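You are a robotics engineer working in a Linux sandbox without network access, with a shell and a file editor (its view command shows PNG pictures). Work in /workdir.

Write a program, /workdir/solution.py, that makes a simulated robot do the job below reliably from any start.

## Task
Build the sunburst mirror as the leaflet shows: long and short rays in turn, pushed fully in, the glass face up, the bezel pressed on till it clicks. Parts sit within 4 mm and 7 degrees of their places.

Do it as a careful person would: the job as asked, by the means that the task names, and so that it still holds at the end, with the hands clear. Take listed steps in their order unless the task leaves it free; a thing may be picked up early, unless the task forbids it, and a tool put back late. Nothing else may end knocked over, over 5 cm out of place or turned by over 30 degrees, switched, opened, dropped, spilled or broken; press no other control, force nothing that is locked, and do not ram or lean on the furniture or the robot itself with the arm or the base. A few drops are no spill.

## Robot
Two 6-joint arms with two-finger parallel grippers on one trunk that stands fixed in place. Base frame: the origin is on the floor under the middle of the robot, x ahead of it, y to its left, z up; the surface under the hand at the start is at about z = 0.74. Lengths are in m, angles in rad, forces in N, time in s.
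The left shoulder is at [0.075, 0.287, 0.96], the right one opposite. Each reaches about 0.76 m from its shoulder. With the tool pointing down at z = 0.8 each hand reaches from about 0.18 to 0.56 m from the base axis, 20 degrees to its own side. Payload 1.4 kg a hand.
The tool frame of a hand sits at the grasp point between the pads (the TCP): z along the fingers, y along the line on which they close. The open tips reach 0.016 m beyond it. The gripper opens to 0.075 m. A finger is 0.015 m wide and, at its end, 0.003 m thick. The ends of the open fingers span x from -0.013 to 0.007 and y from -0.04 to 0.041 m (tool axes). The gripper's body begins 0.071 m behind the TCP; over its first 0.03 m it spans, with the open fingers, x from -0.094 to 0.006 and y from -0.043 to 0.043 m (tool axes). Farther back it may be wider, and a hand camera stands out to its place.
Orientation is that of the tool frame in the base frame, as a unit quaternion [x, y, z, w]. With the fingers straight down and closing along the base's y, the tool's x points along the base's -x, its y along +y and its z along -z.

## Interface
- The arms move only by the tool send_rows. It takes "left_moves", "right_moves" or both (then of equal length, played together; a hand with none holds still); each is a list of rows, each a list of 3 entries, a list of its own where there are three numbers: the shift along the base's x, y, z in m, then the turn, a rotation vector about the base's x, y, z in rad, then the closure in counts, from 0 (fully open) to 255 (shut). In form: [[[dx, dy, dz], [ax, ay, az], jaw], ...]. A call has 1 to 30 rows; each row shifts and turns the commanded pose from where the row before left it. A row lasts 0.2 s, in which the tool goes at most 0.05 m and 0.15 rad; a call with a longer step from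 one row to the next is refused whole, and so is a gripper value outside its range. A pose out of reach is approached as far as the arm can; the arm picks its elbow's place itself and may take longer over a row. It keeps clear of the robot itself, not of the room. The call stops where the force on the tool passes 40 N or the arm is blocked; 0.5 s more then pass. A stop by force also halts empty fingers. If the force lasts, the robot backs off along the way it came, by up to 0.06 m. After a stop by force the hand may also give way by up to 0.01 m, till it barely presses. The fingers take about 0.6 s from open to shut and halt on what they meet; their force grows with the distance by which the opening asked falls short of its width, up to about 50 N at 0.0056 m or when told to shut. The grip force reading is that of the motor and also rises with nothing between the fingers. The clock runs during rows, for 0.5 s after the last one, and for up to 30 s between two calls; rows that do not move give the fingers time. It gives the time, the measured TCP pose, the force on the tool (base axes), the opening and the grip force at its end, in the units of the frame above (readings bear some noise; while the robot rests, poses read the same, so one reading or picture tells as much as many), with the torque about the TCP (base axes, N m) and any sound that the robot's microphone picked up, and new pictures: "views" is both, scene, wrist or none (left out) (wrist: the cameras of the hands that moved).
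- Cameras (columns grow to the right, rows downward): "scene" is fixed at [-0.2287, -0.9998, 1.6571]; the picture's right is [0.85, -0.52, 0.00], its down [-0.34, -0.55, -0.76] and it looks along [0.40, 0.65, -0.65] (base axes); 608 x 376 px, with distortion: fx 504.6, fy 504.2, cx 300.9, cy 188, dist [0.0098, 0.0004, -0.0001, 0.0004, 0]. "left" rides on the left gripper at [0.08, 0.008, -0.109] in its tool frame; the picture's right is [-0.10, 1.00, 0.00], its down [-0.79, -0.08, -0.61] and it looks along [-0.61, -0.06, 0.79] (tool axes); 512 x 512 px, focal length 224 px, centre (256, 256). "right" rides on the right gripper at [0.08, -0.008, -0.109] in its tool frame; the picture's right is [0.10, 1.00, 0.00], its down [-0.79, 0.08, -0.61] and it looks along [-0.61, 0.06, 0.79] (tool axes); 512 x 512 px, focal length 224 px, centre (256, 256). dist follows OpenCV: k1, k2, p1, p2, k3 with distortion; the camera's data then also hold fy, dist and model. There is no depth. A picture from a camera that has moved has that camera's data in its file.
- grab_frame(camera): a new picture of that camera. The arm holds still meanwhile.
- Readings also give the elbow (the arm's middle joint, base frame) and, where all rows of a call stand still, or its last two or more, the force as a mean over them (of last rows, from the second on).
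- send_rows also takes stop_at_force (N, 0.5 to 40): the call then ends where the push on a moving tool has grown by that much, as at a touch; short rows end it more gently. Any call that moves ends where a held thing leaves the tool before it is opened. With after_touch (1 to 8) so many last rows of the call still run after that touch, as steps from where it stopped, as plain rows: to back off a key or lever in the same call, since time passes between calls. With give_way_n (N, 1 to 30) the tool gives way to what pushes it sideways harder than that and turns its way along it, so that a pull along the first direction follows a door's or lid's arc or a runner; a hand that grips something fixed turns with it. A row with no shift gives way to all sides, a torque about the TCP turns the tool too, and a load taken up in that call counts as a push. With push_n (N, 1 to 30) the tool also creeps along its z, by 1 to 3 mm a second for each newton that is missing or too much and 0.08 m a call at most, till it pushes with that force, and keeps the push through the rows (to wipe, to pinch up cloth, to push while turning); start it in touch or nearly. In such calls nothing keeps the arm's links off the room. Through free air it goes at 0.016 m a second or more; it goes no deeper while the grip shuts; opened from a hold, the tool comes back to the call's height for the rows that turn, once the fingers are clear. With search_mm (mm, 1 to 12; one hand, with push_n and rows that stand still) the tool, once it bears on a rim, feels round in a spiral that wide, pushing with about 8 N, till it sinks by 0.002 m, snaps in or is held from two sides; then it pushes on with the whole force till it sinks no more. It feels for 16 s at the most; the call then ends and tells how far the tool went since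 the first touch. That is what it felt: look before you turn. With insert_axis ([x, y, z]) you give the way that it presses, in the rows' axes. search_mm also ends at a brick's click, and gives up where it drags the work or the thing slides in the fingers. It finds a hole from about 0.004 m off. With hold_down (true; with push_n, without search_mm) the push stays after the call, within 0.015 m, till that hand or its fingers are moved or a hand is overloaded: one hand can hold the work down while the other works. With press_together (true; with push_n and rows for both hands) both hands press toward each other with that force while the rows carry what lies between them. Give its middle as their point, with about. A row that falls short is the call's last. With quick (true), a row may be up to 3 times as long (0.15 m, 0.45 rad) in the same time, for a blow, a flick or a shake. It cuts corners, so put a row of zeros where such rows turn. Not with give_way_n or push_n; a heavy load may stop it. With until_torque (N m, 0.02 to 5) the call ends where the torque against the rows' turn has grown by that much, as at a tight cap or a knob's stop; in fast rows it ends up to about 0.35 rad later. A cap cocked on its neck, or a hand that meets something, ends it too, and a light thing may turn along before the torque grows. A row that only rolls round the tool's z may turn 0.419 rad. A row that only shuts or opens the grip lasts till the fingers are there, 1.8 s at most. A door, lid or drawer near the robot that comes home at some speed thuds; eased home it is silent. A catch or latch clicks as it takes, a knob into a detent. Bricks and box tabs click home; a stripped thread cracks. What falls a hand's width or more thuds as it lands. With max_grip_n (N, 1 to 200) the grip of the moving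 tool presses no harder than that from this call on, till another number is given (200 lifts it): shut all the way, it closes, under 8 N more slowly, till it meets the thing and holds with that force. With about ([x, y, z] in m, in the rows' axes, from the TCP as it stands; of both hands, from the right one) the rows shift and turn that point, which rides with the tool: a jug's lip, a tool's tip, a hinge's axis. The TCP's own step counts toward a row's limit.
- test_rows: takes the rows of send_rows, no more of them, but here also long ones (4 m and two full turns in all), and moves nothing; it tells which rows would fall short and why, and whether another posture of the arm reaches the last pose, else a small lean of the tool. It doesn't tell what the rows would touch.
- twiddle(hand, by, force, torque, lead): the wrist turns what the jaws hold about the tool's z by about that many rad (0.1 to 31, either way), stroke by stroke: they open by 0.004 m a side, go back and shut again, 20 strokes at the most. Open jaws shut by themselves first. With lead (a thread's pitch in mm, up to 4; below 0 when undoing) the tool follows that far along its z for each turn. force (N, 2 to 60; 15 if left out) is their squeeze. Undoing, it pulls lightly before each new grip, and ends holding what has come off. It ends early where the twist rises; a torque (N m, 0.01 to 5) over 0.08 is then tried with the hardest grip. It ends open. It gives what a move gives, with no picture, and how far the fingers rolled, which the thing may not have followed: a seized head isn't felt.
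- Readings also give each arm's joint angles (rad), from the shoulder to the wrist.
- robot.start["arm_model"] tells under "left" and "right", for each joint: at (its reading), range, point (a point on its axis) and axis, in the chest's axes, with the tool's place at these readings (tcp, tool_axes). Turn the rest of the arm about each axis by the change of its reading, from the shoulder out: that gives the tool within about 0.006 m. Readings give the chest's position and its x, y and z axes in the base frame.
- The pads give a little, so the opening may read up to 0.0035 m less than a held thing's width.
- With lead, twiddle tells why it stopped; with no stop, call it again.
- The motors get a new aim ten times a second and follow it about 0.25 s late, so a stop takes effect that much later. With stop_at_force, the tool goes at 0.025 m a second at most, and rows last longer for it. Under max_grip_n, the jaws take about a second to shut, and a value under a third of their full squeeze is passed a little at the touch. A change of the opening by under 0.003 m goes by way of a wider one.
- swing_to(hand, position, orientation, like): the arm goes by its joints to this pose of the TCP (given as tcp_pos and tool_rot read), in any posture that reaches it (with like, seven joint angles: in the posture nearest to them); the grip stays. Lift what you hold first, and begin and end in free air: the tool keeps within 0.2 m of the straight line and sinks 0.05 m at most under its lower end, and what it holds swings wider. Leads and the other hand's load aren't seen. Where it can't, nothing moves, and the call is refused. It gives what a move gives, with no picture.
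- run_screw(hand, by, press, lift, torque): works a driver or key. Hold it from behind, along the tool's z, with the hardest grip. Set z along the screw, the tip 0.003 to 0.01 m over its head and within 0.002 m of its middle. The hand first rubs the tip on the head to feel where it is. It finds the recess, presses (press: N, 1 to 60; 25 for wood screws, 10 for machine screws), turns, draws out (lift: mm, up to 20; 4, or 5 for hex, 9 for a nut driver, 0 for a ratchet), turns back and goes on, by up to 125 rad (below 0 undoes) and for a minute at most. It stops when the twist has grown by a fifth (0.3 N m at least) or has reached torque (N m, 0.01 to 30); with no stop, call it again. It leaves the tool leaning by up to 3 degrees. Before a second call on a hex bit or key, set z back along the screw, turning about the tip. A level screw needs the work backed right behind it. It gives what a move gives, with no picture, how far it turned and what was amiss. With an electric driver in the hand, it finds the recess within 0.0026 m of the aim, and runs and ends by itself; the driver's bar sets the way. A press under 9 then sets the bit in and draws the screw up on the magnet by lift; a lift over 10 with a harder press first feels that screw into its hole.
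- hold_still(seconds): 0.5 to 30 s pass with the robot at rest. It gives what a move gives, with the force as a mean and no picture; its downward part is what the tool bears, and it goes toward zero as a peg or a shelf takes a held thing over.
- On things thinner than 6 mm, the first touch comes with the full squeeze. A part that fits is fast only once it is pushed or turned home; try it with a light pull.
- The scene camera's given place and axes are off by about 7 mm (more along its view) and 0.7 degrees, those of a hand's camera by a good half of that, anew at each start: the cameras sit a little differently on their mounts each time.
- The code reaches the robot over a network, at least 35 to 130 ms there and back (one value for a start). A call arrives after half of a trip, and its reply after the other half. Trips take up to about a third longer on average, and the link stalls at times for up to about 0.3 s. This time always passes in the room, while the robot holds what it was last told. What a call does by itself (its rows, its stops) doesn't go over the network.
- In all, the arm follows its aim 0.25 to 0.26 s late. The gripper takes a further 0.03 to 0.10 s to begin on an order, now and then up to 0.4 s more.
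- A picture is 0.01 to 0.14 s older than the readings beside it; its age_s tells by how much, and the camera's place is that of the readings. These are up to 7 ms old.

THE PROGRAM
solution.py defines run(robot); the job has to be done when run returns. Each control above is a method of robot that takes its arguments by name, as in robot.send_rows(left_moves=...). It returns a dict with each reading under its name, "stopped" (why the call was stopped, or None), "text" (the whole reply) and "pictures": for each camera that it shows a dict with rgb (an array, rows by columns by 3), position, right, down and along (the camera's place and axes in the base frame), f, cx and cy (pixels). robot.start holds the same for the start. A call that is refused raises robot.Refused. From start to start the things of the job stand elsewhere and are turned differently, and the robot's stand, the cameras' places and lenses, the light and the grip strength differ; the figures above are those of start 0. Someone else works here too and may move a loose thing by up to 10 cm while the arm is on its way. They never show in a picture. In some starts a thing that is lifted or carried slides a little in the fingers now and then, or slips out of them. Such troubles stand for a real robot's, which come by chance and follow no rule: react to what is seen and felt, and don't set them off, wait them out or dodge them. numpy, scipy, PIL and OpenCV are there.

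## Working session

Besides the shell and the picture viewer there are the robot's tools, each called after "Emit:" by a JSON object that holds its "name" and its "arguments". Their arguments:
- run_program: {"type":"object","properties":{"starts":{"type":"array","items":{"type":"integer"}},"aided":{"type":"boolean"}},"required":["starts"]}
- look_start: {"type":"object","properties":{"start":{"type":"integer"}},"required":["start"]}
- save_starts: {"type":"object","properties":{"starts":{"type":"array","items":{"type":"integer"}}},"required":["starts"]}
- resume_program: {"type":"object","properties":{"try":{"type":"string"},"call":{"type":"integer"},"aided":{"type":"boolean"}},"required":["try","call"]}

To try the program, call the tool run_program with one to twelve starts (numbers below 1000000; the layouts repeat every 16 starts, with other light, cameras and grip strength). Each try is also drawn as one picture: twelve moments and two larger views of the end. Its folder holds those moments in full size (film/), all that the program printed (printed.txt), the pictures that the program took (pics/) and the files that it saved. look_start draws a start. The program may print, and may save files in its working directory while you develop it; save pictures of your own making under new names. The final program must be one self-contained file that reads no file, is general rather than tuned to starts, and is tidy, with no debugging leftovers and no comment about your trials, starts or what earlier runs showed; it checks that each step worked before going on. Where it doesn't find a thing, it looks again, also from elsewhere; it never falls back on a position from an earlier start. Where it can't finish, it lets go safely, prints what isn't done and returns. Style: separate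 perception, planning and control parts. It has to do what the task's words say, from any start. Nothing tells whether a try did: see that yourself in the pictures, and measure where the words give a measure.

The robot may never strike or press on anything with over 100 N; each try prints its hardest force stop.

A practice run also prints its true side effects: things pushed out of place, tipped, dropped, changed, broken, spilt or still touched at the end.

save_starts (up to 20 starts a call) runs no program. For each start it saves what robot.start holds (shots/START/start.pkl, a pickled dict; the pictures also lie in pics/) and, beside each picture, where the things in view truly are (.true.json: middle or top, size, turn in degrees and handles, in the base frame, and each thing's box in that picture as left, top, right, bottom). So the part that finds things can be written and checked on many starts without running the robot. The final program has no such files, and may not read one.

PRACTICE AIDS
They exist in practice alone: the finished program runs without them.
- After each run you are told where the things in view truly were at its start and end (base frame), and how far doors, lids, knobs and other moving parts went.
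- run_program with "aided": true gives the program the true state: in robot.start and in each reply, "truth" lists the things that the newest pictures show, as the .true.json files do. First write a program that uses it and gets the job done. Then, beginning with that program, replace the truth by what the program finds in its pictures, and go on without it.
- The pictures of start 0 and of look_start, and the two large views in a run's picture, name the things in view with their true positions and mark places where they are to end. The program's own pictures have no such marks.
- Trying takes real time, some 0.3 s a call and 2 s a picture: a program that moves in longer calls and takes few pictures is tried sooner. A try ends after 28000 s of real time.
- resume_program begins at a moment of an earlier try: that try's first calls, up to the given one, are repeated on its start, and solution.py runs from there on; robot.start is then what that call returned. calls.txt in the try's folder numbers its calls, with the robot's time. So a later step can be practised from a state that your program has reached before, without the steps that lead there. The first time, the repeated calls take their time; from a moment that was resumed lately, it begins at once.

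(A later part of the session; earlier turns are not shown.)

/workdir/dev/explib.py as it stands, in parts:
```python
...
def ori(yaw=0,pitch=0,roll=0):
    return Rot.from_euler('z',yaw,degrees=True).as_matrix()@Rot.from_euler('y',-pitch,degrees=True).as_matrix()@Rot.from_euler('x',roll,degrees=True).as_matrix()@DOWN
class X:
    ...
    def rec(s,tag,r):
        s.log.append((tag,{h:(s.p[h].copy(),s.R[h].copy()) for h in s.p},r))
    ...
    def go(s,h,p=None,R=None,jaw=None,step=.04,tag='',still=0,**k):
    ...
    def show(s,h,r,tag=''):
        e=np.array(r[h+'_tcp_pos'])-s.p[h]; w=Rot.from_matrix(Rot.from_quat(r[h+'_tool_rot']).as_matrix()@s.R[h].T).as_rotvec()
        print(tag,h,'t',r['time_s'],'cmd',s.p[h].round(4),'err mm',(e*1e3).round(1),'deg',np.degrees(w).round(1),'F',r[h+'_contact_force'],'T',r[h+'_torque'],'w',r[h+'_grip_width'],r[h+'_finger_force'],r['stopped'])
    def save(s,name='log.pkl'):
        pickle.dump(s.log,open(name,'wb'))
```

View /workdir/dev/m.jpg

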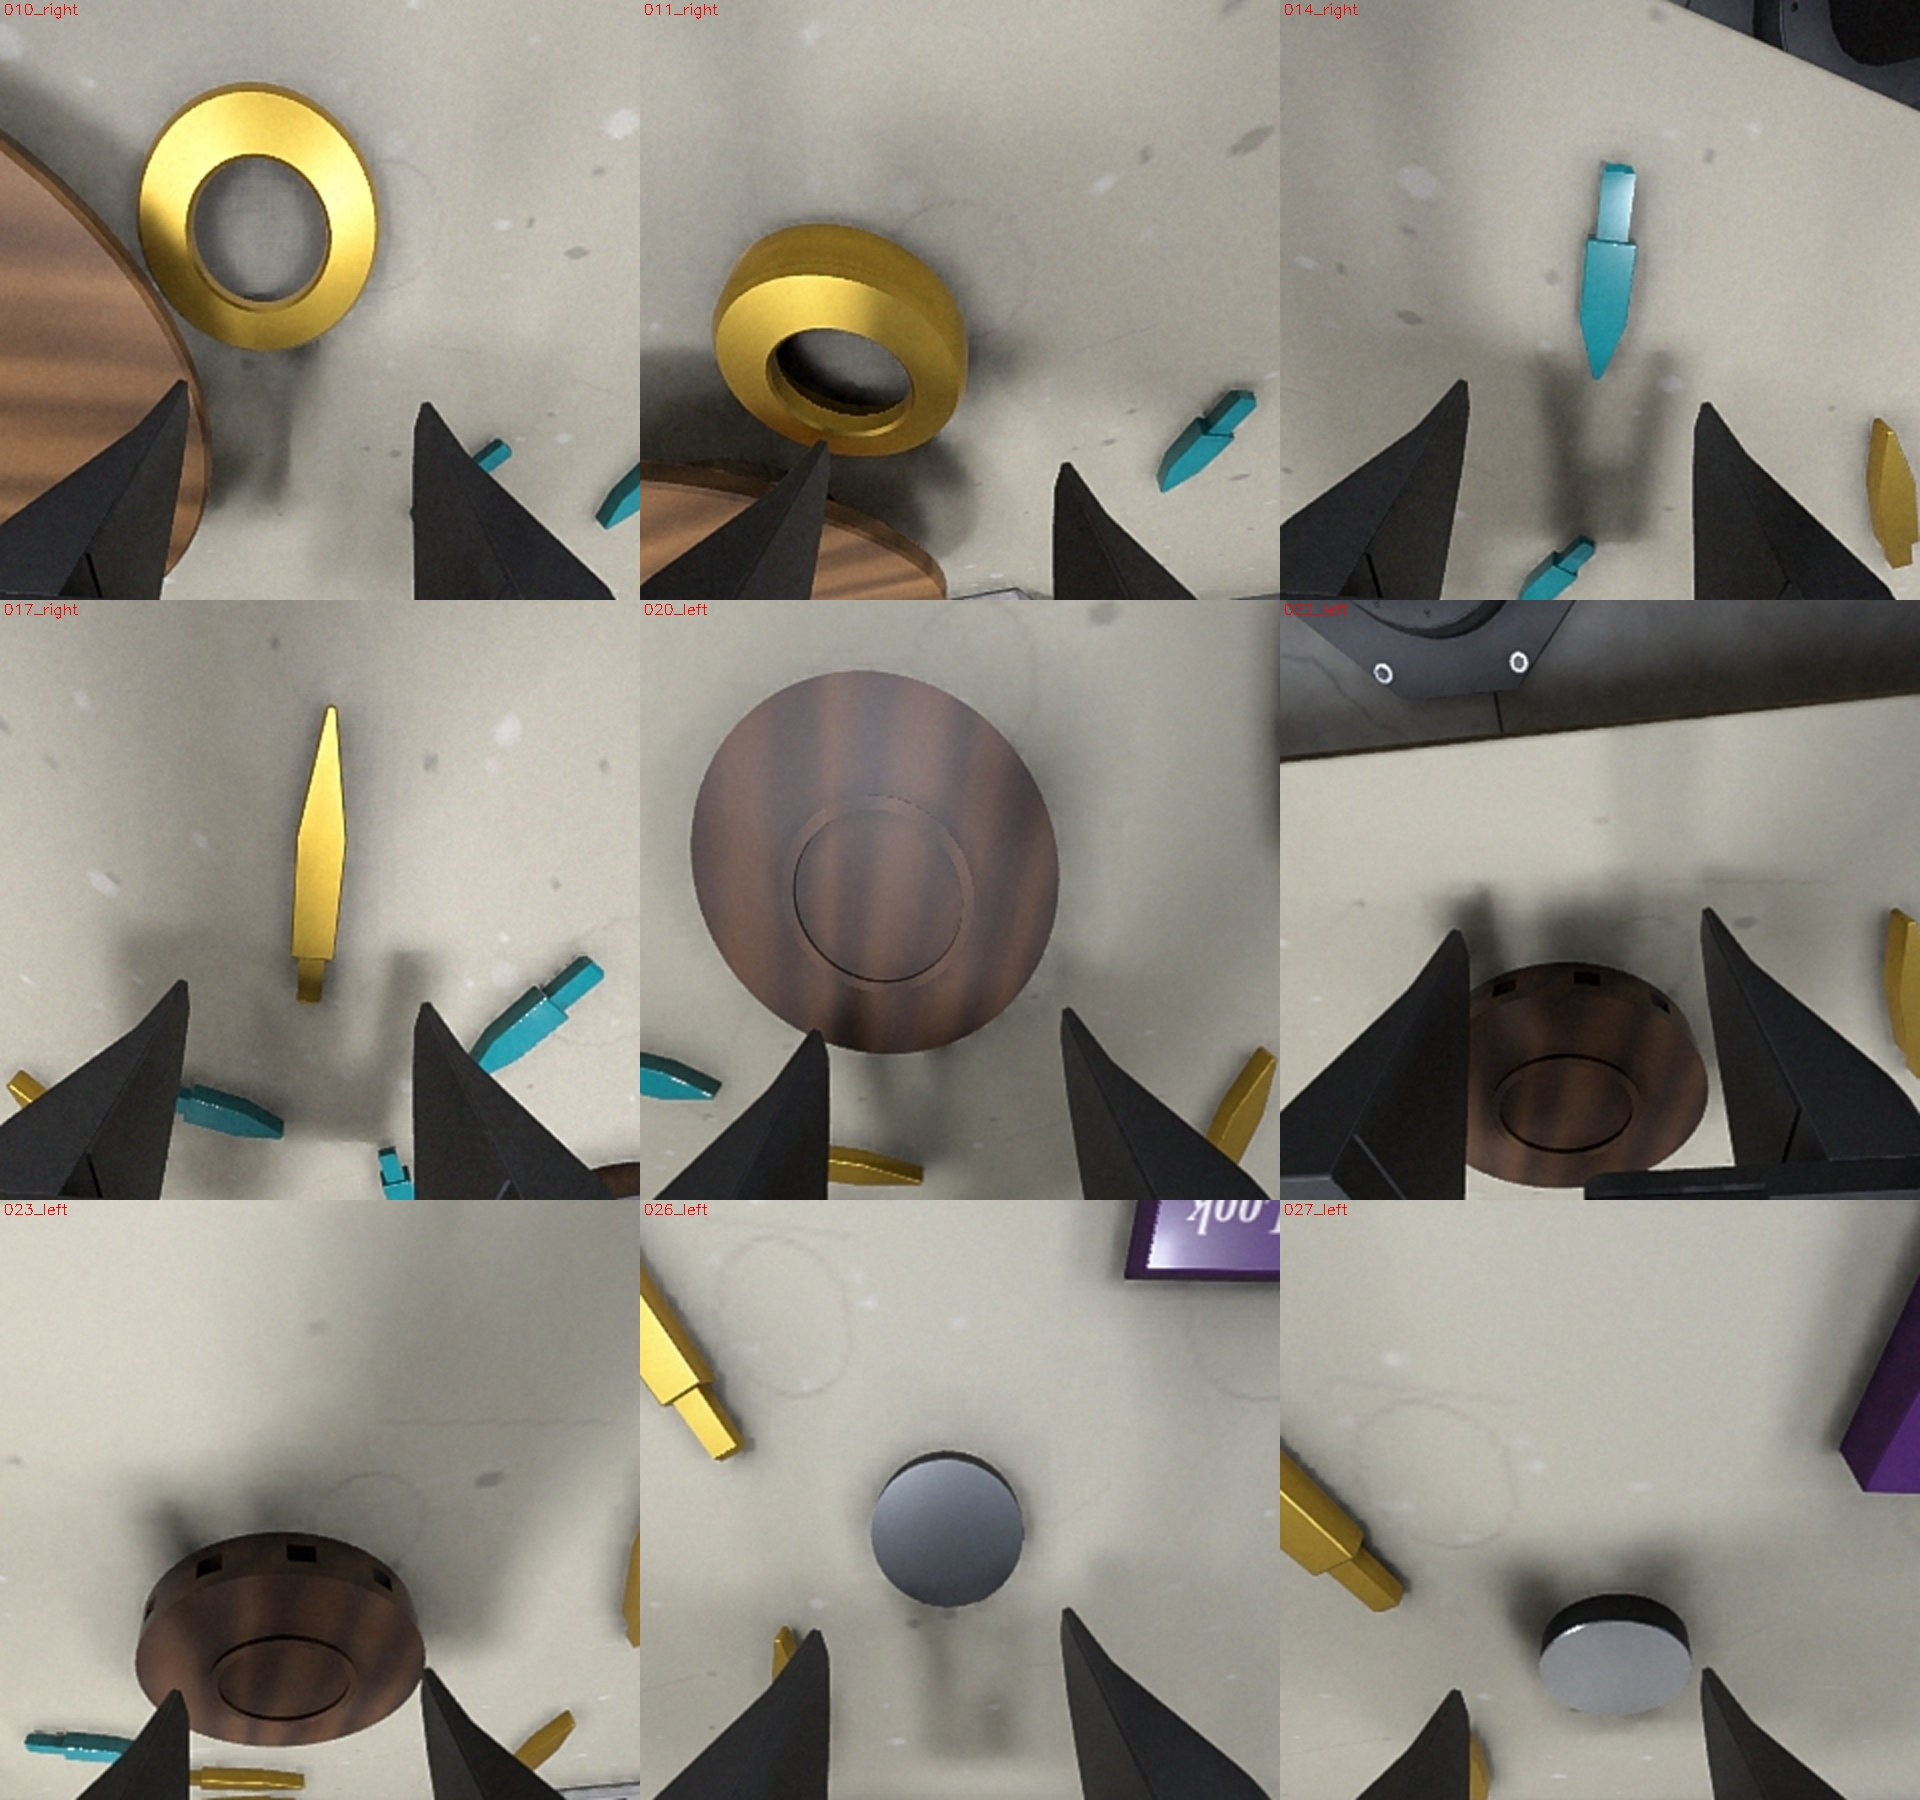

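```bash
cd /workdir && cat > dev/kin.py <<'E'
import numpy as np
from scipy.spatial.transform import Rotation as Rot
class Kin:
    IDX=[0,1,3,4,5,6]
    def __init__(s,start,h):
        m=start['arm_model'][h]; c=np.array(start['chest position']); A=np.array(start['chest axes']).T
        s.q0=np.array(m['at'])[s.IDX]; s.rng=np.array(m['range'])[s.IDX]
        s.pt=np.array(m['point'])[s.IDX]@A.T+c; s.ax=np.array(m['axis'])[s.IDX]@A.T; s.ax/=np.linalg.norm(s.ax,axis=1)[:,None]
        s.p0=A@np.array(m['tcp'])+c; s.R0=Rot.from_matrix(A@np.array(m['tool_axes']).T).as_matrix()
    def fk(s,q,jac=False):
        R=np.eye(3);t=np.zeros(3);ax=[];pt=[]
        Rs=Rot.from_rotvec(s.ax*(q-s.q0)[:,None]).as_matrix()
        for i in range(6):
            ax.append(R@s.ax[i]);pt.append(R@s.pt[i]+t)
            t=t+R@(s.pt[i]-Rs[i]@s.pt[i]);R=R@Rs[i]
        p=R@s.p0+t
        if jac:
            ax=np.array(ax); return p,R@s.R0,np.vstack([np.cross(ax,p-np.array(pt)).T,ax.T])
        return p,R@s.R0
    def ik(s,p,R,q):
        q=np.array(q,float)
        for _ in range(40):
            a,B,J=s.fk(q,True); e=np.r_[p-a,Rot.from_matrix(R@B.T).as_rotvec()]
            if np.abs(e).max()<1e-6:break
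            d=np.linalg.solve(J.T@J+1e-6*np.eye(6),J.T@e); q+=d*min(1,.3/np.abs(d).max())
        return q
E
cat > dev/a1.py <<'E'
import pickle,sys,numpy as np
sys.path.insert(0,'/workdir/dev')
from kin import *
np.set_printoptions(suppress=True,linewidth=200)
L=pickle.load(open(sys.argv[1],'rb'))
K={h:Kin(L[0][2],h) for h in('left','right')}
prev={}
for tag,c,r in L:
  for h in K:
    q=np.array(r[h+'_joint angles'])[Kin.IDX]; p,R=K[h].fk(q)
    qc=K[h].ik(*c[h],q)
    if h in prev and np.abs(qc-prev[h][0]).max()<1e-4 and np.abs(q-prev[h][1]).max()<.0015: continue
    print(h[0],r['time_s'],'fkerr',((p-r[h+'_tcp_pos'])*1e3).round(1),'dcmd',((qc-prev.get(h,[qc])[0])*1e3).round(),'q-qc',((q-qc)*1e3).round())
    prev[h]=(qc,q)
E
python3 dev/a1.py runs/003_start0/log.pkl
cat dev/explib.py dev/kin.py > solution.py; cat >> solution.py <<'E'
def run(robot):
    x=X(robot)
    x.go('right',[.35,-.35,.95],ori())
    x.go('left',[.40,.10,.82],ori(),tag='a')
    for i in range(5): x.go('left',tag='still')
    r=robot.hold_still(seconds=5); x.rec('hold',r); x.show('left',r,'hold')
    for ax in range(3):
        d=np.eye(3)[ax]*.002
        for i in range(6): x.go('left',x.p['left']+d,tag='+%d'%ax)
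        for i in range(8): x.go('left',x.p['left']-d,tag='-%d'%ax)
    x.go('left',[.35,.25,.9],ori(),tag='a')
    for i in range(4):
        r=robot.hold_still(seconds=1); x.rec('hold',r); x.show('left',r,'hold')
    x.go('left',[.40,.10,.82],ori(),tag='a',still=10)
    x.go('left',tag='still')
    x.save()
E
```

```text
l 0.0 fkerr [ 0.5 -0.1 -0.1] dcmd [0. 0. 0. 0. 0. 0.] q-qc [-1.  0. -0. -1.  1.  1.]
r 0.0 fkerr [-0.  -0.1 -0. ] dcmd [0. 0. 0. 0. 0. 0.] q-qc [-0. -2.  2. -2. -1. -1.]
l 1.6 fkerr [-0.1  0.1 -0.2] dcmd [-553.  148. -157.   11.   -1. -543.] q-qc [  1.  -4.   7. -17.   9.  31.]
l 4.2 fkerr [0.1 0.3 0.2] dcmd [ 0.  0.  0. -0. -0.  0.] q-qc [-1. -4.  5. -8.  9. 10.]
r 4.2 fkerr [ 0.1 -0.   0.5] dcmd [  348.   -92.   509. -1618.   785.  -183.] q-qc [ -9. -18. -11.  73. -36.  34.]
r 5.6 fkerr [ 0.  -1.  -0.1] dcmd [-369.  122.  -71. -227. -341. -182.] q-qc [ -7. -23.  26.  26.  19.  17.]
l 7.2 fkerr [0.3 0.2 0.6] dcmd [-0.  0. -0.  0.  0. -0.] q-qc [-1. -4.  3. -8.  9. 10.]
r 7.2 fkerr [ 0.2 -0.4 -0.7] dcmd [ 344.  394. -560.  218.  336.   89.] q-qc [ -2. -26.  33. -38. -34. -16.]
r 8.4 fkerr [ 0.1 -0.2  0.2] dcmd [   5.  100.  203. -184.  -14.   83.] q-qc [ -1. -22.  -3.  39.  -2. -17.]
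r 9.8 fkerr [ 0.2 -0.2  0.1] dcmd [-298. -310.  516. -274. -283. -117.] q-qc [-1. 24. -6. 24. 34. 14.]
l 12.4 fkerr [ 0.3  0.3 -0. ] dcmd [-0.  0.  0. -0.  0.  0.] q-qc [-1. -2.  2. -8.  9. 10.]
r 12.4 fkerr [-0.1  0.  -0.3] dcmd [-486.    1. -573. 1848. -468. -136.] q-qc [  2. -15.  24. -46.  19.  21.]
l 14.2 fkerr [-0.3  0.2 -0.2] dcmd [ 0. -0.  0. -0. -0.  0.] q-qc [-1. -2.  2. -6.  9. 10.]
r 14.2 fkerr [ 0.4  0.1 -0.1] dcmd [-515.  317.    5. -322.    0. -515.] q-qc [  4. -20.  19.  19.  16.  33.]
r 16.1 fkerr [-0.2 -0.  -0.3] dcmd [ -19. -503.  800. -814.   82.  658.] q-qc [ -5.  26. -17.  48. -30. -42.]
l 18.3 fkerr [-0.   0.2  0.1] dcmd [-0.  0. -0.  0.  0. -0.] q-qc [-1. -2. -0. -6.  9. 10.]
r 18.3 fkerr [-0.  -0.6 -0.3] dcmd [ 563.  150. -248.  615.  -82. -323.] q-qc [ -9. -25.  22. -28.  14.  14.]
r 19.3 fkerr [-0.2  0.1 -0.2] dcmd [  22.  112.   61. -173.   -0.   22.] q-qc [ -5. -17.  -8.  28.  10. -10.]
r 20.3 fkerr [-0.3 -0.5 -0.3] dcmd [ -22. -112.  -61.  173.    0.  -22.] q-qc [  5.  15.  18. -35.  12.   9.]
l 21.9 fkerr [-0.2  0.3 -0. ] dcmd [ 0.  0. -0.  0. -0.  0.] q-qc [-1. -2. -0. -6.  9.  8.]
r 21.9 fkerr [ 0.1 -0.6  0.2] dcmd [ 527.  343. -535.  192.   -0.    4.] q-qc [ -2. -22.  17. -37.   2.  15.]
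r 22.8 fkerr [ 0.  -0.2 -0.3] dcmd [  -0.   79.   61. -140.   -0.    0.] q-qc [  2. -17.  -9.  26.   2.  10.]
r 24.8 fkerr [ 0.   0.1 -0.2] dcmd [-557. -386.  -84.  469.   -0.  177.] q-qc [  7.  17.  24. -37.  12. -16.]
l 26.6 fkerr [0.1 0.2 0.2] dcmd [ 189.  444.   94. -538.   -0.  189.] q-qc [ -3. -10.  18.  29.   5. -17.]
r 26.6 fkerr [ 0.1 -0.5 -0.3] dcmd [ 0.  0. -0.  0. -0.  0.] q-qc [  5.  17.  22. -16.  12.  -7.]
l 27.8 fkerr [-0.3  0.2 -0.1] dcmd [ 124. -362.  595. -234.   -0.  124.] q-qc [ -1.  25. -15.  38.   3. -18.]
r 27.8 fkerr [ 0.1 -0.2 -0.4] dcmd [ 0. -0.  0. -0.  0.  0.] q-qc [  5.  17.  22. -16.  10.  -7.]
l 28.5 fkerr [ 0.1 -0.1 -0.2] dcmd [  30.   13.  113. -126.   -0.   30.] q-qc [ -7.  14. -10.  38.   3. -16.]
l 29.9 fkerr [-0.3 -0.1 -0.2] dcmd [  69. -323.  227. -360.  267.    7.] q-qc [ -4.  21. -18.  42. -28.   2.]
l 32.0 fkerr [ 0.1 -0.4  0.1] dcmd [ -811.   681. -1038.   812.  -267.  -748.] q-qc [ -4. -30.  36. -48.   2.  13.]
r 32.0 fkerr [-0.1 -0.1 -0.3] dcmd [-0.  0. -0.  0.  0. -0.] q-qc [  5.  15.  22. -16.  10.  -7.]
l 32.8 fkerr [ 0.3 -0.1  0.1] dcmd [  -0.   63.   59. -122.   -0.   -0.] q-qc [ -6. -18.  -6.  23.   2.   4.]
r 32.8 fkerr [ 0.5 -0.1  0.1] dcmd [-0.  0. -0.  0.  0. -0.] q-qc [  5.  15.  20. -16.  10.  -7.]
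l 34.2 fkerr [0.3 0.3 0.3] dcmd [ -82. -467.  735. -768. -166.  -40.] q-qc [  4.  29. -16.  65.  24.   8.]
```

Emit:
{"name": "run_program", "arguments": {"starts": [0], "aided": true}}

```text
start 0: the program ran to its end; ended at 58 s after 57 calls; force stops 0; side effects: none; picture: runs/004_start0/film.png
truly, at the start (base frame, m): mirror hub middle [0.374, 0.16, 0.752], turned -14.0 degrees; long gold ray middle [0.571, 0.092, 0.746], turned -98.0 degrees; short teal ray middle [0.444, 0.03, 0.746], turned 65.0 degrees; long gold ray middle [0.544, -0.121, 0.746], turned -114.0 degrees; short teal ray middle [0.46, -0.28, 0.746], turned -21.0 degrees; long gold ray middle [0.358, -0.133, 0.746], turned -138.0 degrees; short teal ray middle [0.471, -0.086, 0.746], turned 113.0 degrees; long gold ray middle [0.347, 0.318, 0.746], turned -159.0 degrees; short teal ray middle [0.334, -0.025, 0.746], turned 10.0 degrees; long gold ray middle [0.515, 0.107, 0.746], turned 71.0 degrees; short teal ray middle [0.299, -0.299, 0.746], turned 12.0 degrees; long gold ray middle [0.517, 0.325, 0.746], turned 172.0 degrees; short teal ray middle [0.461, -0.394, 0.746], turned -38.0 degrees; round mirror middle [0.427, 0.41, 0.747], turned -8.0 degrees; gold bezel middle [0.331, -0.506, 0.752], turned -23.0 degrees; leaflet middle [0.678, -0.047, 0.887], turned -89.0 degrees
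truly, at the end (base frame, m): mirror hub middle [0.374, 0.16, 0.752], turned -14.0 degrees; long gold ray middle [0.571, 0.092, 0.746], turned -98.0 degrees; short teal ray middle [0.444, 0.03, 0.746], turned 65.0 degrees; long gold ray middle [0.544, -0.121, 0.746], turned -114.0 degrees; short teal ray middle [0.46, -0.28, 0.746], turned -21.0 degrees; long gold ray middle [0.358, -0.133, 0.746], turned -138.0 degrees; short teal ray middle [0.471, -0.086, 0.746], turned 113.0 degrees; long gold ray middle [0.347, 0.318, 0.746], turned -159.0 degrees; short teal ray middle [0.334, -0.025, 0.746], turned 10.0 degrees; long gold ray middle [0.515, 0.107, 0.746], turned 71.0 degrees; short teal ray middle [0.299, -0.299, 0.746], turned 12.0 degrees; long gold ray middle [0.517, 0.325, 0.746], turned 172.0 degrees; short teal ray middle [0.461, -0.394, 0.746], turned -38.0 degrees; round mirror middle [0.427, 0.41, 0.747], turned -8.0 degrees; gold bezel middle [0.331, -0.506, 0.752], turned -23.0 degrees; leaflet middle [0.678, -0.047, 0.887], turned -89.0 degrees
4.8 -9.2] deg [ 0.7  0.8 -0.2] F [-1.7, 1.2, -1.8] T [-0.01, -0.05, -0.03] w 0.075 0.1 None
+2 left t 38.7 cmd [0.396 0.096 0.83 ] err mm [-2.1  4.6 -9.7] deg [ 0.7  0.8 -0.2] F [-2.1, 2.6, -1.3] T [0.02, -0.03, -0.03] w 0.075 0.0 None
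+2 left t 39.5 cmd [0.396 0.096 0.832] err mm [ -3.3   5.1 -11. ] deg [ 0.9  1.1 -0.2] F [0.1, 0.5, -1.5] T [-0.03, -0.04, -0.04] w 0.075 0.2 None
-2 left t 40.3 cmd [0.396 0.096 0.83 ] err mm [-3.5  5.1 -9. ] deg [ 0.9  1.1 -0.1] F [-1.3, 0.3, -1.7] T [0.01, -0.04, -0.06] w 0.075 0.0 None
-2 left t 41.0 cmd [0.396 0.096 0.828] err mm [-3.3  4.9 -7. ] deg [ 0.9  1.1 -0.2] F [-0.1, -0.2, -0.9] T [-0.04, 0.0, -0.01] w 0.075 0.1 None
-2 left t 41.8 cmd [0.396 0.096 0.826] err mm [-3.   4.6 -5.2] deg [ 0.8  1.  -0.2] F [0.5, -0.2, -0.6] T [-0.02, -0.02, -0.03] w 0.075 0.1 None
-2 left t 42.6 cmd [0.396 0.096 0.824] err mm [-3.   4.6 -3.3] deg [ 0.8  1.  -0.2] F [0.5, 0.1, 0.0] T [0.0, 0.03, -0.02] w 0.075 0.0 None
-2 left t 43.4 cmd [0.396 0.096 0.822] err mm [-2.5  4.4 -1.5] deg [ 0.7  0.9 -0.2] F [-0.3, 0.1, -1.3] T [0.06, -0.01, 0.01] w 0.075 0.0 None
-2 left t 44.1 cmd [0.396 0.096 0.82 ] err mm [-0.7  3.4 -0.1] deg [ 0.5  0.5 -0.2] F [0.9, -0.1, 0.6] T [0.02, 0.04, -0.05] w 0.075 0.0 None
-2 left t 44.9 cmd [0.396 0.096 0.818] err mm [0.2 2.6 1.6] deg [ 0.5  0.2 -0.2] F [1.0, 0.0, 0.0] T [0.01, 0.05, -0.04] w 0.075 0.1 None
-2 left t 45.7 cmd [0.396 0.096 0.816] err mm [1.3 2.2 3.2] deg [ 0.3  0.  -0.2] F [1.9, 0.2, 1.4] T [0.02, 0.05, -0.06] w 0.075 0.0 None
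a left t 47.3 cmd [0.35 0.25 0.9 ] err mm [ 7.2 -3.1 -3.1] deg [ 0.5 -1.1  1.5] F [3.5, 0.9, 0.9] T [-0.03, -0.03, 0.07] w 0.075 0.0 None
hold left t 48.8 cmd [0.35 0.25 0.9 ] err mm [ 4.6 -1.1 -3.1] deg [ 0.6 -0.5  0.6] F [3.3, -1.4, 0.2] T [-0.02, -0.03, 0.05] w 0.075 0.1 None
hold left t 50.4 cmd [0.35 0.25 0.9 ] err mm [ 4.5 -1.2 -3.1] deg [ 0.6 -0.5  0.6] F [3.5, -0.2, 0.7] T [0.02, -0.02, 0.01] w 0.075 0.1 None
hold left t 52.0 cmd [0.35 0.25 0.9 ] err mm [ 4.4 -1.1 -3.1] deg [ 0.6 -0.5  0.6] F [3.3, -0.9, 0.8] T [0.05, -0.04, 0.02] w 0.075 0.1 None
hold left t 53.5 cmd [0.35 0.25 0.9 ] err mm [ 4.2 -1.1 -3.2] deg [ 0.6 -0.5  0.6] F [3.1, -0.9, 0.2] T [0.03, -0.05, 0.0] w 0.075 0.0 None
a left t 57.1 cmd [0.4  0.1  0.82] err mm [-6.1  2.4  3.6] deg [ 0.3  0.  -0.6] F [-5.0, 2.6, -0.6] T [0.02, 0.01, -0.04] w 0.075 0.1 None
still left t 57.9 cmd [0.4  0.1  0.82] err mm [-6.   2.4  3.7] deg [ 0.3  0.  -0.5] F [-3.9, 2.8, 0.2] T [0.04, 0.03, -0.06] w 0.075 0.1 None
```

```bash
cd /workdir; R=$(ls -d runs/* | tail -1); cut -c1-130 $R/printed.txt | sed 's/ T \[.*//'; python3 dev/a1.py $R/log.pkl | sed 's/fkerr.*dcmd//'
```

```text
 right t 1.9 cmd [ 0.35 -0.35  0.95] err mm [-5.9  2.   4.3] deg [ 0.1  0.7 -1.1] F [-2.6, 0.8, 0.2]
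a left t 3.6 cmd [0.4  0.1  0.82] err mm [-9.8  1.4  2.3] deg [0.8 0.9 0.7] F [-3.5, 2.8, 0.1]
still left t 4.4 cmd [0.4  0.1  0.82] err mm [-7.6  0.7  3.1] deg [0.5 0.5 0.3] F [-4.1, 1.3, 0.0]
still left t 5.2 cmd [0.4  0.1  0.82] err mm [-7.5  0.7  3.1] deg [0.5 0.5 0.3] F [-4.7, 1.9, 0.1]
still left t 6.0 cmd [0.4  0.1  0.82] err mm [-7.4  0.7  3.1] deg [0.5 0.5 0.3] F [-3.7, 1.0, -0.4]
still left t 6.8 cmd [0.4  0.1  0.82] err mm [-7.3  0.7  3.2] deg [0.5 0.5 0.3] F [-4.4, 1.7, 0.1]
still left t 7.5 cmd [0.4  0.1  0.82] err mm [-7.2  0.6  3.2] deg [0.5 0.5 0.3] F [-4.3, 1.5, 0.3]
hold left t 13.1 cmd [0.4  0.1  0.82] err mm [-6.6  0.8  3.2] deg [0.5 0.3 0.5] F [-4.4, 1.0, -0.4]
+0 left t 13.9 cmd [0.402 0.1   0.82 ] err mm [-5.9 -0.4  5. ] deg [ 0.2 -0.1  0.3] F [-4.8, 2.7, -0.1]
+0 left t 14.6 cmd [0.404 0.1   0.82 ] err mm [-4.3 -1.9  5.3] deg [ 0.  -0.5  0.2] F [-4.2, 1.8, 1.0]
+0 left t 15.4 cmd [0.406 0.1   0.82 ] err mm [-3.4 -2.9  5.1] deg [-0.1 -0.8  0.2] F [-5.4, 2.1, 0.7]
+0 left t 16.2 cmd [0.408 0.1   0.82 ] err mm [-1.3 -2.8  4.7] deg [-0.2 -1.   0.3] F [-5.4, 2.2, 0.7]
+0 left t 17.0 cmd [0.41 0.1  0.82] err mm [-1.4 -3.   5.1] deg [-0.3 -1.1  0.3] F [-6.0, 2.2, -0.1]
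+0 left t 17.7 cmd [0.412 0.1   0.82 ] err mm [-2.  -2.9  5.3] deg [-0.2 -1.   0.3] F [-6.1, 1.9, 0.0]
-0 left t 18.5 cmd [0.41 0.1  0.82] err mm [ 0.1 -3.   5.4] deg [-0.2 -1.   0.3] F [-2.8, 1.5, 0.1]
-0 left t 19.3 cmd [0.408 0.1   0.82 ] err mm [ 2.2 -3.   5.5] deg [-0.2 -1.1  0.3] F [-1.0, 0.8, 0.6]
-0 left t 20.1 cmd [0.406 0.1   0.82 ] err mm [ 4.4 -3.3  5.5] deg [-0.3 -1.1  0.3] F [1.7, -0.6, 0.7]
-0 left t 20.8 cmd [0.404 0.1   0.82 ] err mm [ 2.3 -2.   2.6] deg [ 0.1 -0.5  0.2] F [3.2, -1.4, 0.0]
-0 left t 21.7 cmd [0.402 0.1   0.82 ] err mm [ 1.3 -0.3  0.6] deg [0.3 0.1 0.2] F [3.7, -2.7, 0.4]
-0 left t 22.5 cmd [0.4  0.1  0.82] err mm [-0.5  0.7 -2.6] deg [0.6 0.5 0.1] F [3.7, -1.7, -0.5]
-0 left t 23.2 cmd [0.398 0.1   0.82 ] err mm [-1.3  1.3 -5.1] deg [0.8 0.9 0. ] F [4.4, -1.9, 0.1]
-0 left t 24.0 cmd [0.396 0.1   0.82 ] err mm [-1.2  2.1 -7.4] deg [0.9 1.3 0. ] F [3.6, -2.4, 0.0]
+1 left t 24.8 cmd [0.396 0.102 0.82 ] err mm [-1.3  0.8 -7.8] deg [0.9 1.1 0.1] F [5.0, -2.0, -1.1]
+1 left t 25.6 cmd [0.396 0.104 0.82 ] err mm [-2.1  0.3 -8.9] deg [1.  1.3 0.2] F [6.2, -2.5, -0.3]
+1 left t 26.3 cmd [0.396 0.106 0.82 ] err mm [-3.1 -0.3 -9.4] deg [1.  1.4 0.2] F [5.7, -3.3, -1.1]
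+1 left t 27.1 cmd [0.396 0.108 0.82 ] err mm [-4.2 -1.  -9.8] deg [1.1 1.4 0.2] F [4.9, -3.2, -0.8]
+1 left t 27.9 cmd [0.396 0.11  0.82 ] err mm [-3.8 -0.8 -9.6] deg [1.  1.4 0.2] F [4.5, -1.9, -1.4]
+1 left t 28.7 cmd [0.396 0.112 0.82 ] err mm [-3.5 -2.1 -8.6] deg [1.  1.3 0.2] F [5.0, -3.0, -1.4]
-1 left t 29.4 cmd [0.396 0.11  0.82 ] err mm [-4.4  0.7 -9.1] deg [1.  1.4 0.2] F [4.0, -2.0, -1.9]
-1 left t 30.2 cmd [0.396 0.108 0.82 ] err mm [-4.6  2.5 -9.1] deg [1.  1.4 0.2] F [1.9, -2.4, -0.8]
-1 left t 31.0 cmd [0.396 0.106 0.82 ] err mm [-5.1  3.3 -9.1] deg [1.  1.4 0. ] F [1.5, -1.1, -0.7]
-1 left t 31.8 cmd [0.396 0.104 0.82 ] err mm [-5.4  4.6 -8.9] deg [ 1.   1.4 -0.1] F [0.1, 0.4, -1.7]
-1 left t 32.5 cmd [0.396 0.102 0.82 ] err mm [-5.6  6.4 -8.9] deg [ 1.   1.4 -0.1] F [0.2, 1.0, -1.2]
-1 left t 33.3 cmd [0.396 0.1   0.82 ] err mm [-7.   6.2 -9. ] deg [ 1.   1.4 -0.2] F [-1.4, 1.6, -1.7]
-1 left t 34.1 cmd [0.396 0.098 0.82 ] err mm [-4.4  5.6 -7.2] deg [ 0.8  1.  -0.2] F [-2.3, 0.9, -1.5]
-1 left t 34.9 cmd [0.396 0.096 0.82 ] err mm [-2.3  4.9 -5.4] deg [ 0.6  0.5 -0.2] F [-2.6, 1.8, -0.3]
+2 left t 35.6 cmd [0.396 0.096 0.822] err mm [-2.6  4.9 -7.1] deg [ 0.6  0.6 -0.2] F [-1.8, 1.8, -0.4]
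+2 left t 36.4 cmd [0.396 0.096 0.824] err mm [-3.6  5.6 -8.5] deg [ 0.7  0.8 -0.2] F [-2.0, 1.3, -1.0]
+2 left t 37.2 cmd [0.396 0.096 0.826] err mm [-2.5  5.  -8.5] deg [ 0.7  0.7 -0.2] F [-2.0, 1.3, -1.4]
+2 left t 38.0 cmd [0.396 0.096 0.828] err mm [-2.6  4.8 -9.2] deg [ 0.7  0.8 -0.2] F [-1.7, 1.2, -1.8]
+2 left t 38.7 cmd [0.396 0.096 0.83 ] err mm [-2.1  4.6 -9.7] deg [ 0.7  0.8 -0.2] F [-2.1, 2.6, -1.3]
+2 left t 39.5 cmd [0.396 0.096 0.832] err mm [ -3.3   5.1 -11. ] deg [ 0.9  1.1 -0.2] F [0.1, 0.5, -1.5]
-2 left t 40.3 cmd [0.396 0.096 0.83 ] err mm [-3.5  5.1 -9. ] deg [ 0.9  1.1 -0.1] F [-1.3, 0.3, -1.7]
-2 left t 41.0 cmd [0.396 0.096 0.828] err mm [-3.3  4.9 -7. ] deg [ 0.9  1.1 -0.2] F [-0.1, -0.2, -0.9]
-2 left t 41.8 cmd [0.396 0.096 0.826] err mm [-3.   4.6 -5.2] deg [ 0.8  1.  -0.2] F [0.5, -0.2, -0.6]
-2 left t 42.6 cmd [0.396 0.096 0.824] err mm [-3.   4.6 -3.3] deg [ 0.8  1.  -0.2] F [0.5, 0.1, 0.0]
-2 left t 43.4 cmd [0.396 0.096 0.822] err mm [-2.5  4.4 -1.5] deg [ 0.7  0.9 -0.2] F [-0.3, 0.1, -1.3]
-2 left t 44.1 cmd [0.396 0.096 0.82 ] err mm [-0.7  3.4 -0.1] deg [ 0.5  0.5 -0.2] F [0.9, -0.1, 0.6]
-2 left t 44.9 cmd [0.396 0.096 0.818] err mm [0.2 2.6 1.6] deg [ 0.5  0.2 -0.2] F [1.0, 0.0, 0.0]
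-2 left t 45.7 cmd [0.396 0.096 0.816] err mm [1.3 2.2 3.2] deg [ 0.3  0.  -0.2] F [1.9, 0.2, 1.4]
a left t 47.3 cmd [0.35 0.25 0.9 ] err mm [ 7.2 -3.1 -3.1] deg [ 0.5 -1.1  1.5] F [3.5, 0.9, 0.9]
hold left t 48.8 cmd [0.35 0.25 0.9 ] err mm [ 4.6 -1.1 -3.1] deg [ 0.6 -0.5  0.6] F [3.3, -1.4, 0.2]
hold left t 50.4 cmd [0.35 0.25 0.9 ] err mm [ 4.5 -1.2 -3.1] deg [ 0.6 -0.5  0.6] F [3.5, -0.2, 0.7]
hold left t 52.0 cmd [0.35 0.25 0.9 ] err mm [ 4.4 -1.1 -3.1] deg [ 0.6 -0.5  0.6] F [3.3, -0.9, 0.8]
hold left t 53.5 cmd [0.35 0.25 0.9 ] err mm [ 4.2 -1.1 -3.2] deg [ 0.6 -0.5  0.6] F [3.1, -0.9, 0.2]
a left t 57.1 cmd [0.4  0.1  0.82] err mm [-6.1  2.4  3.6] deg [ 0.3  0.  -0.6] F [-5.0, 2.6, -0.6]
still left t 57.9 cmd [0.4  0.1  0.82] err mm [-6.   2.4  3.7] deg [ 0.3  0.  -0.5] F [-3.9, 2.8, 0.2]
l 0.0  [0. 0. 0. 0. 0. 0.] q-qc [-1.  0. -0. -1.  1.  1.]
r 0.0  [0. 0. 0. 0. 0. 0.] q-qc [-0. -2.  2. -2. -1. -1.]
r 1.9  [-604.  112.  158. -270.   15. -594.] q-qc [  0. -13.   0.  24.   0.  19.]
l 3.6  [-217.  596. -114. -481.   -1. -207.] q-qc [  9. -21.  29.  11.   5.  21.]
r 3.6  [ 0. -0.  0. -0. -0.  0.] q-qc [  0. -13.   0.  19.   0.  12.]
l 4.4  [ 0. -0.  0. -0. -0. -0.] q-qc [  9. -21.  24.   7.   5.  14.]
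l 6.8  [-0.  0. -0.  0. -0. -0.] q-qc [  7. -21.  24.   7.   5.  14.]
r 7.5  [ 0. -0.  0. -0. -0.  0.] q-qc [  0. -13.   0.  17.   0.  12.]
l 13.1  [-0.  0. -0.  0. -0. -0.] q-qc [  7. -20.  22.   6.   5.  14.]
l 13.9  [ -2.   7. -12.   5.   0.  -2.] q-qc [  9. -27.  24.   1.   5.  14.]
l 14.6  [ -2.   7. -12.   5.   0.  -2.] q-qc [ 11. -27.  24.  -3.   5.  14.]
l 15.4  [ -2.   7. -12.   5.   0.  -2.] q-qc [ 11. -26.  22.  -9.   5.  15.]
l 16.2  [ -2.   7. -12.   5.   0.  -2.] q-qc [  8. -24.  20. -14.   5.  13.]
l 17.0  [ -2.   7. -12.   5.   0.  -2.] q-qc [  8. -26.  20. -13.   5.  13.]
l 17.7  [ -2.   7. -12.   5.   0.  -2.] q-qc [  8. -28.  22. -14.   5.  15.]
l 18.5  [ 2. -7. 12. -5. -0.  2.] q-qc [  6. -21.  10.  -8.   5.  12.]
l 19.3  [ 2. -7. 12. -5. -0.  2.] q-qc [  4. -14.  -3.  -3.   5.  10.]
l 20.1  [ 2. -7. 12. -5. -0.  2.] q-qc [  2.  -7. -17.   2.   5.   8.]
r 20.1  [ 0.  0.  0. -0. -0.  0.] q-qc [  0. -12.  -2.  17.   0.  12.]
l 20.8  [ 2. -7. 12. -5. -0.  2.] q-qc [  2.  -0. -15.   8.   5.   6.]
l 21.7  [ 2. -7. 12. -5. -0.  2.] q-qc [  0.   6. -16.  13.   5.   4.]
l 22.5  [ 2. -7. 12. -5. -0.  2.] q-qc [ -0.  13. -13.  11.   5.   2.]
l 23.2  [ 2. -7. 12. -5. -0.  2.] q-qc [ -0.  20. -11.  11.   5.   1.]
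l 24.0  [ 2. -7. 12. -5. -0.  2.] q-qc [ -1.  26. -13.  10.   5.  -1.]
l 24.8  [-4. -3.  6. -3.  0. -4.] q-qc [  2.  30. -15.  10.   5.   3.]
l 25.6  [-4. -3.  6. -3.  0. -4.] q-qc [  4.  33. -14.  10.   5.   6.]
r 25.6  [ 0. -0.  0. -0. -0.  0.] q-qc [  0. -12.  -2.  17.   0.  10.]
l 26.3  [-4. -3.  6. -3.  0. -4.] q-qc [  6.  34. -15.  11.   5.  10.]
l 27.1  [-4. -3.  6. -2.  0. -4.] q-qc [  8.  33. -11.   8.   5.  12.]
l 27.9  [-4. -3.  6. -2.  0. -4.] q-qc [  8.  33. -10.   8.   5.  13.]
l 28.7  [-4. -3.  6. -2.  0. -4.] q-qc [ 10.  31. -13.  10.   5.  14.]
l 29.4  [ 4.  3. -6.  2. -0.  4.] q-qc [ 5. 28. -4.  6.  5.  8.]
l 30.2  [ 4.  3. -6.  2. -0.  4.] q-qc [ 1. 25.  1.  5.  5.  3.]
l 31.0  [ 4.  3. -6.  2. -0.  4.] q-qc [ 1. 22.  7.  3.  5.  1.]
l 31.8  [ 4.  3. -6.  3. -0.  4.] q-qc [-1. 18. 13.  0.  5. -3.]
l 32.5  [ 4.  3. -6.  3. -0.  4.] q-qc [-5. 15. 18. -2.  5. -7.]
l 33.3  [ 4.  3. -6.  3. -0.  4.] q-qc [-2. 11. 24. -5.  5. -8.]
l 34.1  [ 4.  3. -6.  3. -0.  4.] q-qc [-5.  8. 21. -7.  5. -8.]
l 34.9  [ 4.  4. -6.  3. -0.  4.] q-qc [ -6.   4.  18. -10.   5. -10.]
l 35.6  [-0. -3. -3.  6. -0. -0.] q-qc [ -6.   7.  21. -14.   5. -10.]
l 36.4  [-0. -3. -3.  6. -0. -0.] q-qc [ -6.  10.  22. -15.   5. -10.]
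l 37.2  [ 0. -3. -3.  6. -0.  0.] q-qc [ -6.  13.  16. -12.   5.  -8.]
r 37.2  [ 0.  0. -0.  0.  0.  0.] q-qc [  0. -10.  -2.  17.   0.  10.]
l 38.0  [-0. -3. -3.  6. -0. -0.] q-qc [ -6.  14.  17. -14.   5.  -8.]
l 38.7  [ 0. -3. -4.  6. -0.  0.] q-qc [ -6.  17.  14. -13.   5.  -8.]
l 39.5  [-0. -3. -4.  6. -0. -0.] q-qc [ -6.  20.  17. -12.   5.  -8.]
l 40.3  [ 0.  3.  4. -6.  0.  0.] q-qc [-6. 17. 13. -6.  5. -8.]
l 41.0  [ 0.  3.  4. -6. -0.  0.] q-qc [-4. 14. 10.  0.  5. -8.]
l 41.8  [-0.  3.  3. -6.  0. -0.] q-qc [-4. 11.  6.  6.  5. -8.]
l 42.6  [-0.  3.  3. -6.  0. -0.] q-qc [-4.  8.  3. 10.  5. -8.]
l 43.4  [ 0.  3.  3. -6.  0. -0.] q-qc [-4.  5. -0. 14.  5. -8.]
l 44.1  [ 0.  3.  3. -6.  0. -0.] q-qc [-4.  4. -4. 12.  5. -8.]
l 44.9  [ 0.  3.  3. -6.  0. -0.] q-qc [-4.  1. -7. 13.  5. -8.]
r 44.9  [ 0. -0.  0. -0. -0.  0.] q-qc [  0. -10.  -2.  15.   0.  10.]
l 45.7  [ 0.  3.  3. -6.  0.  0.] q-qc [ -4.  -2. -10.  14.   5.  -8.]
l 47.3  [-344. -452.  344.  107.    0. -344.] q-qc [  7.  15. -11. -21.   9.  34.]
l 48.8  [-0.  0.  0. -0. -0.  0.] q-qc [  6.  13.  -7. -14.   9.  16.]
l 50.4  [-0. -0.  0. -0.  0.  0.] q-qc [  6.  13.  -5. -14.   9.  16.]
l 53.5  [-0.  0.  0. -0.  0.  0.] q-qc [  6.  13.  -5. -14.   9.  14.]
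r 53.5  [ 0. -0.  0. -0. -0.  0.] q-qc [  0. -10.  -4.  15.   0.  10.]
l 57.1  [ 332.  452. -362.  -90.   -0.  332.] q-qc [  3. -27.  33.  -3.   3.  -5.]
l 57.9  [-0.  0. -0.  0.  0. -0.] q-qc [  3. -27.  31.  -3.   3.  -5.]
```

```bash
cd /workdir && cat > dev/a2.py <<'E'
import pickle,sys,numpy as np
sys.path.insert(0,'/workdir/dev')
from kin import *
np.set_printoptions(suppress=True,linewidth=200,precision=3)
L=pickle.load(open(sys.argv[1],'rb'))
h='left';K=Kin(L[0][2],h)
E=[];T=[]
for tag,c,r in L[3:]:
    if tag=='a':continue
    q=np.array(r[h+'_joint angles'])[Kin.IDX]; p,R,J=K.fk(q,True)
    qc=K.ik(*c[h],q)
    E.append(q-qc);T.append(J.T@np.r_[r[h+'_contact_force'],r[h+'_torque']])
    if tag in('+0','still'):
        q2=K.ik(np.array(r[h+'_tcp_pos']),Rot.from_quat(r[h+'_tool_rot']).as_matrix(),q)
        print(q,((q2-q)*1e3).round(1),r[h+'_tcp_pos'],r[h+'_elbow'])
E=np.array(E);T=np.array(T)
for i in range(6):
    c=np.polyfit(E[:,i],T[:,i],1);print(i,c,np.std(T[:,i]-np.polyval(c,E[:,i])))
print(K.q0,K.pt,K.ax,K.p0,K.R0,sep='\n')
for s in range(16):
    d=pickle.load(open(f'/workdir/shots/{s}/start.pkl','rb'))
    o=[]
    for h in('left','right'):
        p=d['pictures'][h];R=Rot.from_quat(d[h+'_tool_rot']).as_matrix()
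        o+=[(R.T@(p['position']-d[h+'_tcp_pos'])*1e3).round(1),R.T@p['along'],p['f'],p['cx']]
    print(s,*o,d['chest position'],d['arm_model']['left']['point'][0])
E
python3 dev/a2.py runs/004_start0/log.pkl
```

```text
[0.489 0.723 1.473 0.956 1.576 0.494] [-1.5 -0.4  1.2 -0.4 -1.9 -0.5] [0.3924, 0.1007, 0.8231] [0.232, 0.209, 1.158]
[0.489 0.723 1.473 0.956 1.576 0.494] [-1.6 -0.1  0.7 -0.1 -1.9 -0.6] [0.3925, 0.1007, 0.8231] [0.232, 0.209, 1.158]
[0.489 0.723 1.473 0.956 1.576 0.494] [-1.7  0.2  0.1  0.1 -1.9 -0.7] [0.3926, 0.1007, 0.8231] [0.232, 0.209, 1.158]
[0.487 0.723 1.473 0.956 1.576 0.494] [ 0.2  0.4 -0.7  0.7 -1.9 -0.8] [0.3927, 0.1007, 0.8232] [0.232, 0.209, 1.158]
[0.487 0.724 1.473 0.956 1.576 0.494] [ 0.3 -0.1 -1.5  1.  -1.9 -0.7] [0.3928, 0.1006, 0.8232] [0.232, 0.209, 1.158]
[0.487 0.724 1.461 0.955 1.576 0.492] [-0.8 -0.4  1.4  0.7 -0.7  0.2] [0.3961, 0.0996, 0.825] [0.232, 0.209, 1.158]
[0.487 0.73  1.449 0.956 1.576 0.49 ] [-1.7  1.1 -2.   0.5 -1.4 -0.7] [0.3997, 0.0981, 0.8253] [0.233, 0.208, 1.157]
[0.485 0.738 1.435 0.956 1.576 0.489] [-0.4 -1.2  1.7 -1.3 -0.4 -0.4] [0.4026, 0.0971, 0.8251] [0.2352, 0.2078, 1.155]
[0.48  0.747 1.421 0.956 1.576 0.485] [-0.1 -0.4 -0.4  0.6 -0.4  0.9] [0.4067, 0.0972, 0.8247] [0.2371, 0.2081, 1.1539]
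[0.478 0.752 1.408 0.962 1.576 0.483] [ 0.  -1.8  4.2 -3.3 -1.2  0.9] [0.4086, 0.097, 0.8251] [0.2381, 0.2078, 1.1531]
[0.476 0.757 1.398 0.967 1.576 0.482] [ 0.7  0.2  1.3  0.2 -0.4  0.6] [0.41, 0.0971, 0.8253] [0.2392, 0.2081, 1.1521]
[0.483 0.717 1.48  0.946 1.574 0.475] [ 1.3  0.3 -0.7  1.8  2.1  1.3] [0.394, 0.1024, 0.8237] [0.2311, 0.2099, 1.159]
0 [20.528 -0.021] 0.20338149739411682
1 [-13.414   0.233] 0.47639875994856107
2 [78.6   -0.401] 0.4447245695377294
3 [-38.062   0.017] 0.8398293555880963
4 [-12.377   0.068] 0.10126588916485323
5 [ 4.196 -0.015] 0.0766892532267982
[0.697 0.148 1.562 1.43  1.572 0.687]
[[0.06  0.3   0.919]
 [0.075 0.287 0.96 ]
 [0.105 0.262 1.221]
 [0.297 0.101 1.246]
 [0.328 0.076 1.173]
 [0.298 0.101 1.137]]
[[ 0.     0.    -1.   ]
 [ 0.642  0.767  0.   ]
 [ 0.642  0.767  0.   ]
 [ 0.642  0.767  0.   ]
 [ 0.767 -0.642  0.002]
 [-0.002  0.     1.   ]]
[0.254 0.101 1.006]
[[-1.     0.01   0.002]
 [ 0.01   1.    -0.   ]
 [-0.003 -0.    -1.   ]]
0 [  79.3    8.  -110.4] [-0.61 -0.06  0.79] 224.5 256.0 [  80.4   -9.2 -109.1] [-0.61  0.06  0.79] 224.5 256.0 [-0.0, -0.0001, 0.9599] [0.06, 0.3, -0.0409]
1 [  80.6    8.6 -110.2] [-0.61  -0.059  0.79 ] 224.5 256.0 [  78.8   -7.9 -108.8] [-0.61   0.059  0.79 ] 224.5 256.0 [0.0001, -0.0001, 0.9598] [0.06, 0.3, -0.0409]
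2 [  80.9    7.3 -109.9] [-0.607 -0.06   0.793] 224.5 256.0 [  80.2   -7.  -108.9] [-0.608  0.06   0.792] 224.5 256.0 [0.0001, -0.0001, 0.96] [0.06, 0.3, -0.0409]
3 [  79.4    7.  -110.5] [-0.608 -0.06   0.792] 224.5 256.0 [  81.1   -8.3 -109.3] [-0.609  0.058  0.791] 224.5 256.0 [0.0, 0.0, 0.96] [0.06, 0.3, -0.0409]
4 [  79.     7.9 -110.2] [-0.609 -0.058  0.791] 224.5 256.0 [  80.4   -8.9 -108.8] [-0.609  0.061  0.791] 224.5 256.0 [0.0, 0.0, 0.96] [0.06, 0.3, -0.0409]
5 [  81.3    7.9 -109.9] [-0.607 -0.062  0.792] 224.5 256.0 [  79.9   -7.1 -109.1] [-0.607  0.06   0.792] 224.5 256.0 [0.0, -0.0001, 0.9599] [0.06, 0.3, -0.0409]
6 [  80.6    8.5 -110.1] [-0.61  -0.058  0.791] 224.5 256.0 [  78.9   -7.9 -109.2] [-0.609  0.06   0.791] 224.5 256.0 [0.0001, -0.0001, 0.9601] [0.06, 0.3, -0.0409]
7 [  79.5    8.2 -110.2] [-0.61  -0.059  0.79 ] 224.5 256.0 [  79.6   -8.8 -109.3] [-0.609  0.06   0.791] 224.5 256.0 [0.0, 0.0, 0.9599] [0.06, 0.3, -0.0409]
8 [  79.9    6.7 -110.5] [-0.609 -0.058  0.791] 224.5 256.0 [  81.5   -7.5 -108.8] [-0.609  0.062  0.79 ] 224.5 256.0 [0.0001, -0.0001, 0.9599] [0.06, 0.3, -0.0409]
9 [  79.9    8.8 -109.9] [-0.609 -0.06   0.791] 224.5 256.0 [  79.3   -8.2 -108.9] [-0.611  0.059  0.789] 224.5 256.0 [0.0002, -0.0001, 0.96] [0.06, 0.3, -0.0409]
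10 [  80.3    8.4 -109.9] [-0.609 -0.057  0.791] 224.5 256.0 [  79.3   -7.9 -109.1] [-0.608  0.061  0.791] 224.5 256.0 [-0.0002, -0.0001, 0.9599] [0.06, 0.3, -0.0409]
11 [  81.5    8.2 -110.2] [-0.609 -0.06   0.791] 224.5 256.0 [  79.2   -7.1 -108.6] [-0.608  0.058  0.791] 224.5 256.0 [0.0001, 0.0001, 0.9599] [0.06, 0.3, -0.0409]
12 [  80.9    7.  -110.3] [-0.608 -0.059  0.792] 224.5 256.0 [  80.2   -6.8 -108.9] [-0.608  0.06   0.792] 224.5 256.0 [0.0002, 0.0, 0.9599] [0.06, 0.3, -0.0409]
13 [  80.7    8.2 -110.2] [-0.61  -0.06   0.791] 224.5 256.0 [  79.1   -7.4 -109. ] [-0.61   0.059  0.79 ] 224.5 256.0 [-0.0, -0.0001, 0.96] [0.06, 0.3, -0.0409]
14 [  80.7    7.2 -110.3] [-0.609 -0.062  0.791] 224.5 256.0 [  80.9   -7.2 -108.9] [-0.609  0.059  0.791] 224.5 256.0 [-0.0002, 0.0, 0.96] [0.06, 0.3, -0.0409]
15 [  80.1    8.6 -110. ] [-0.609 -0.061  0.791] 224.5 256.0 [  80.6   -8.1 -108.1] [-0.611  0.06   0.79 ] 224.5 256.0 [0.0, 0.0, 0.96] [0.06, 0.3, -0.0409]
```

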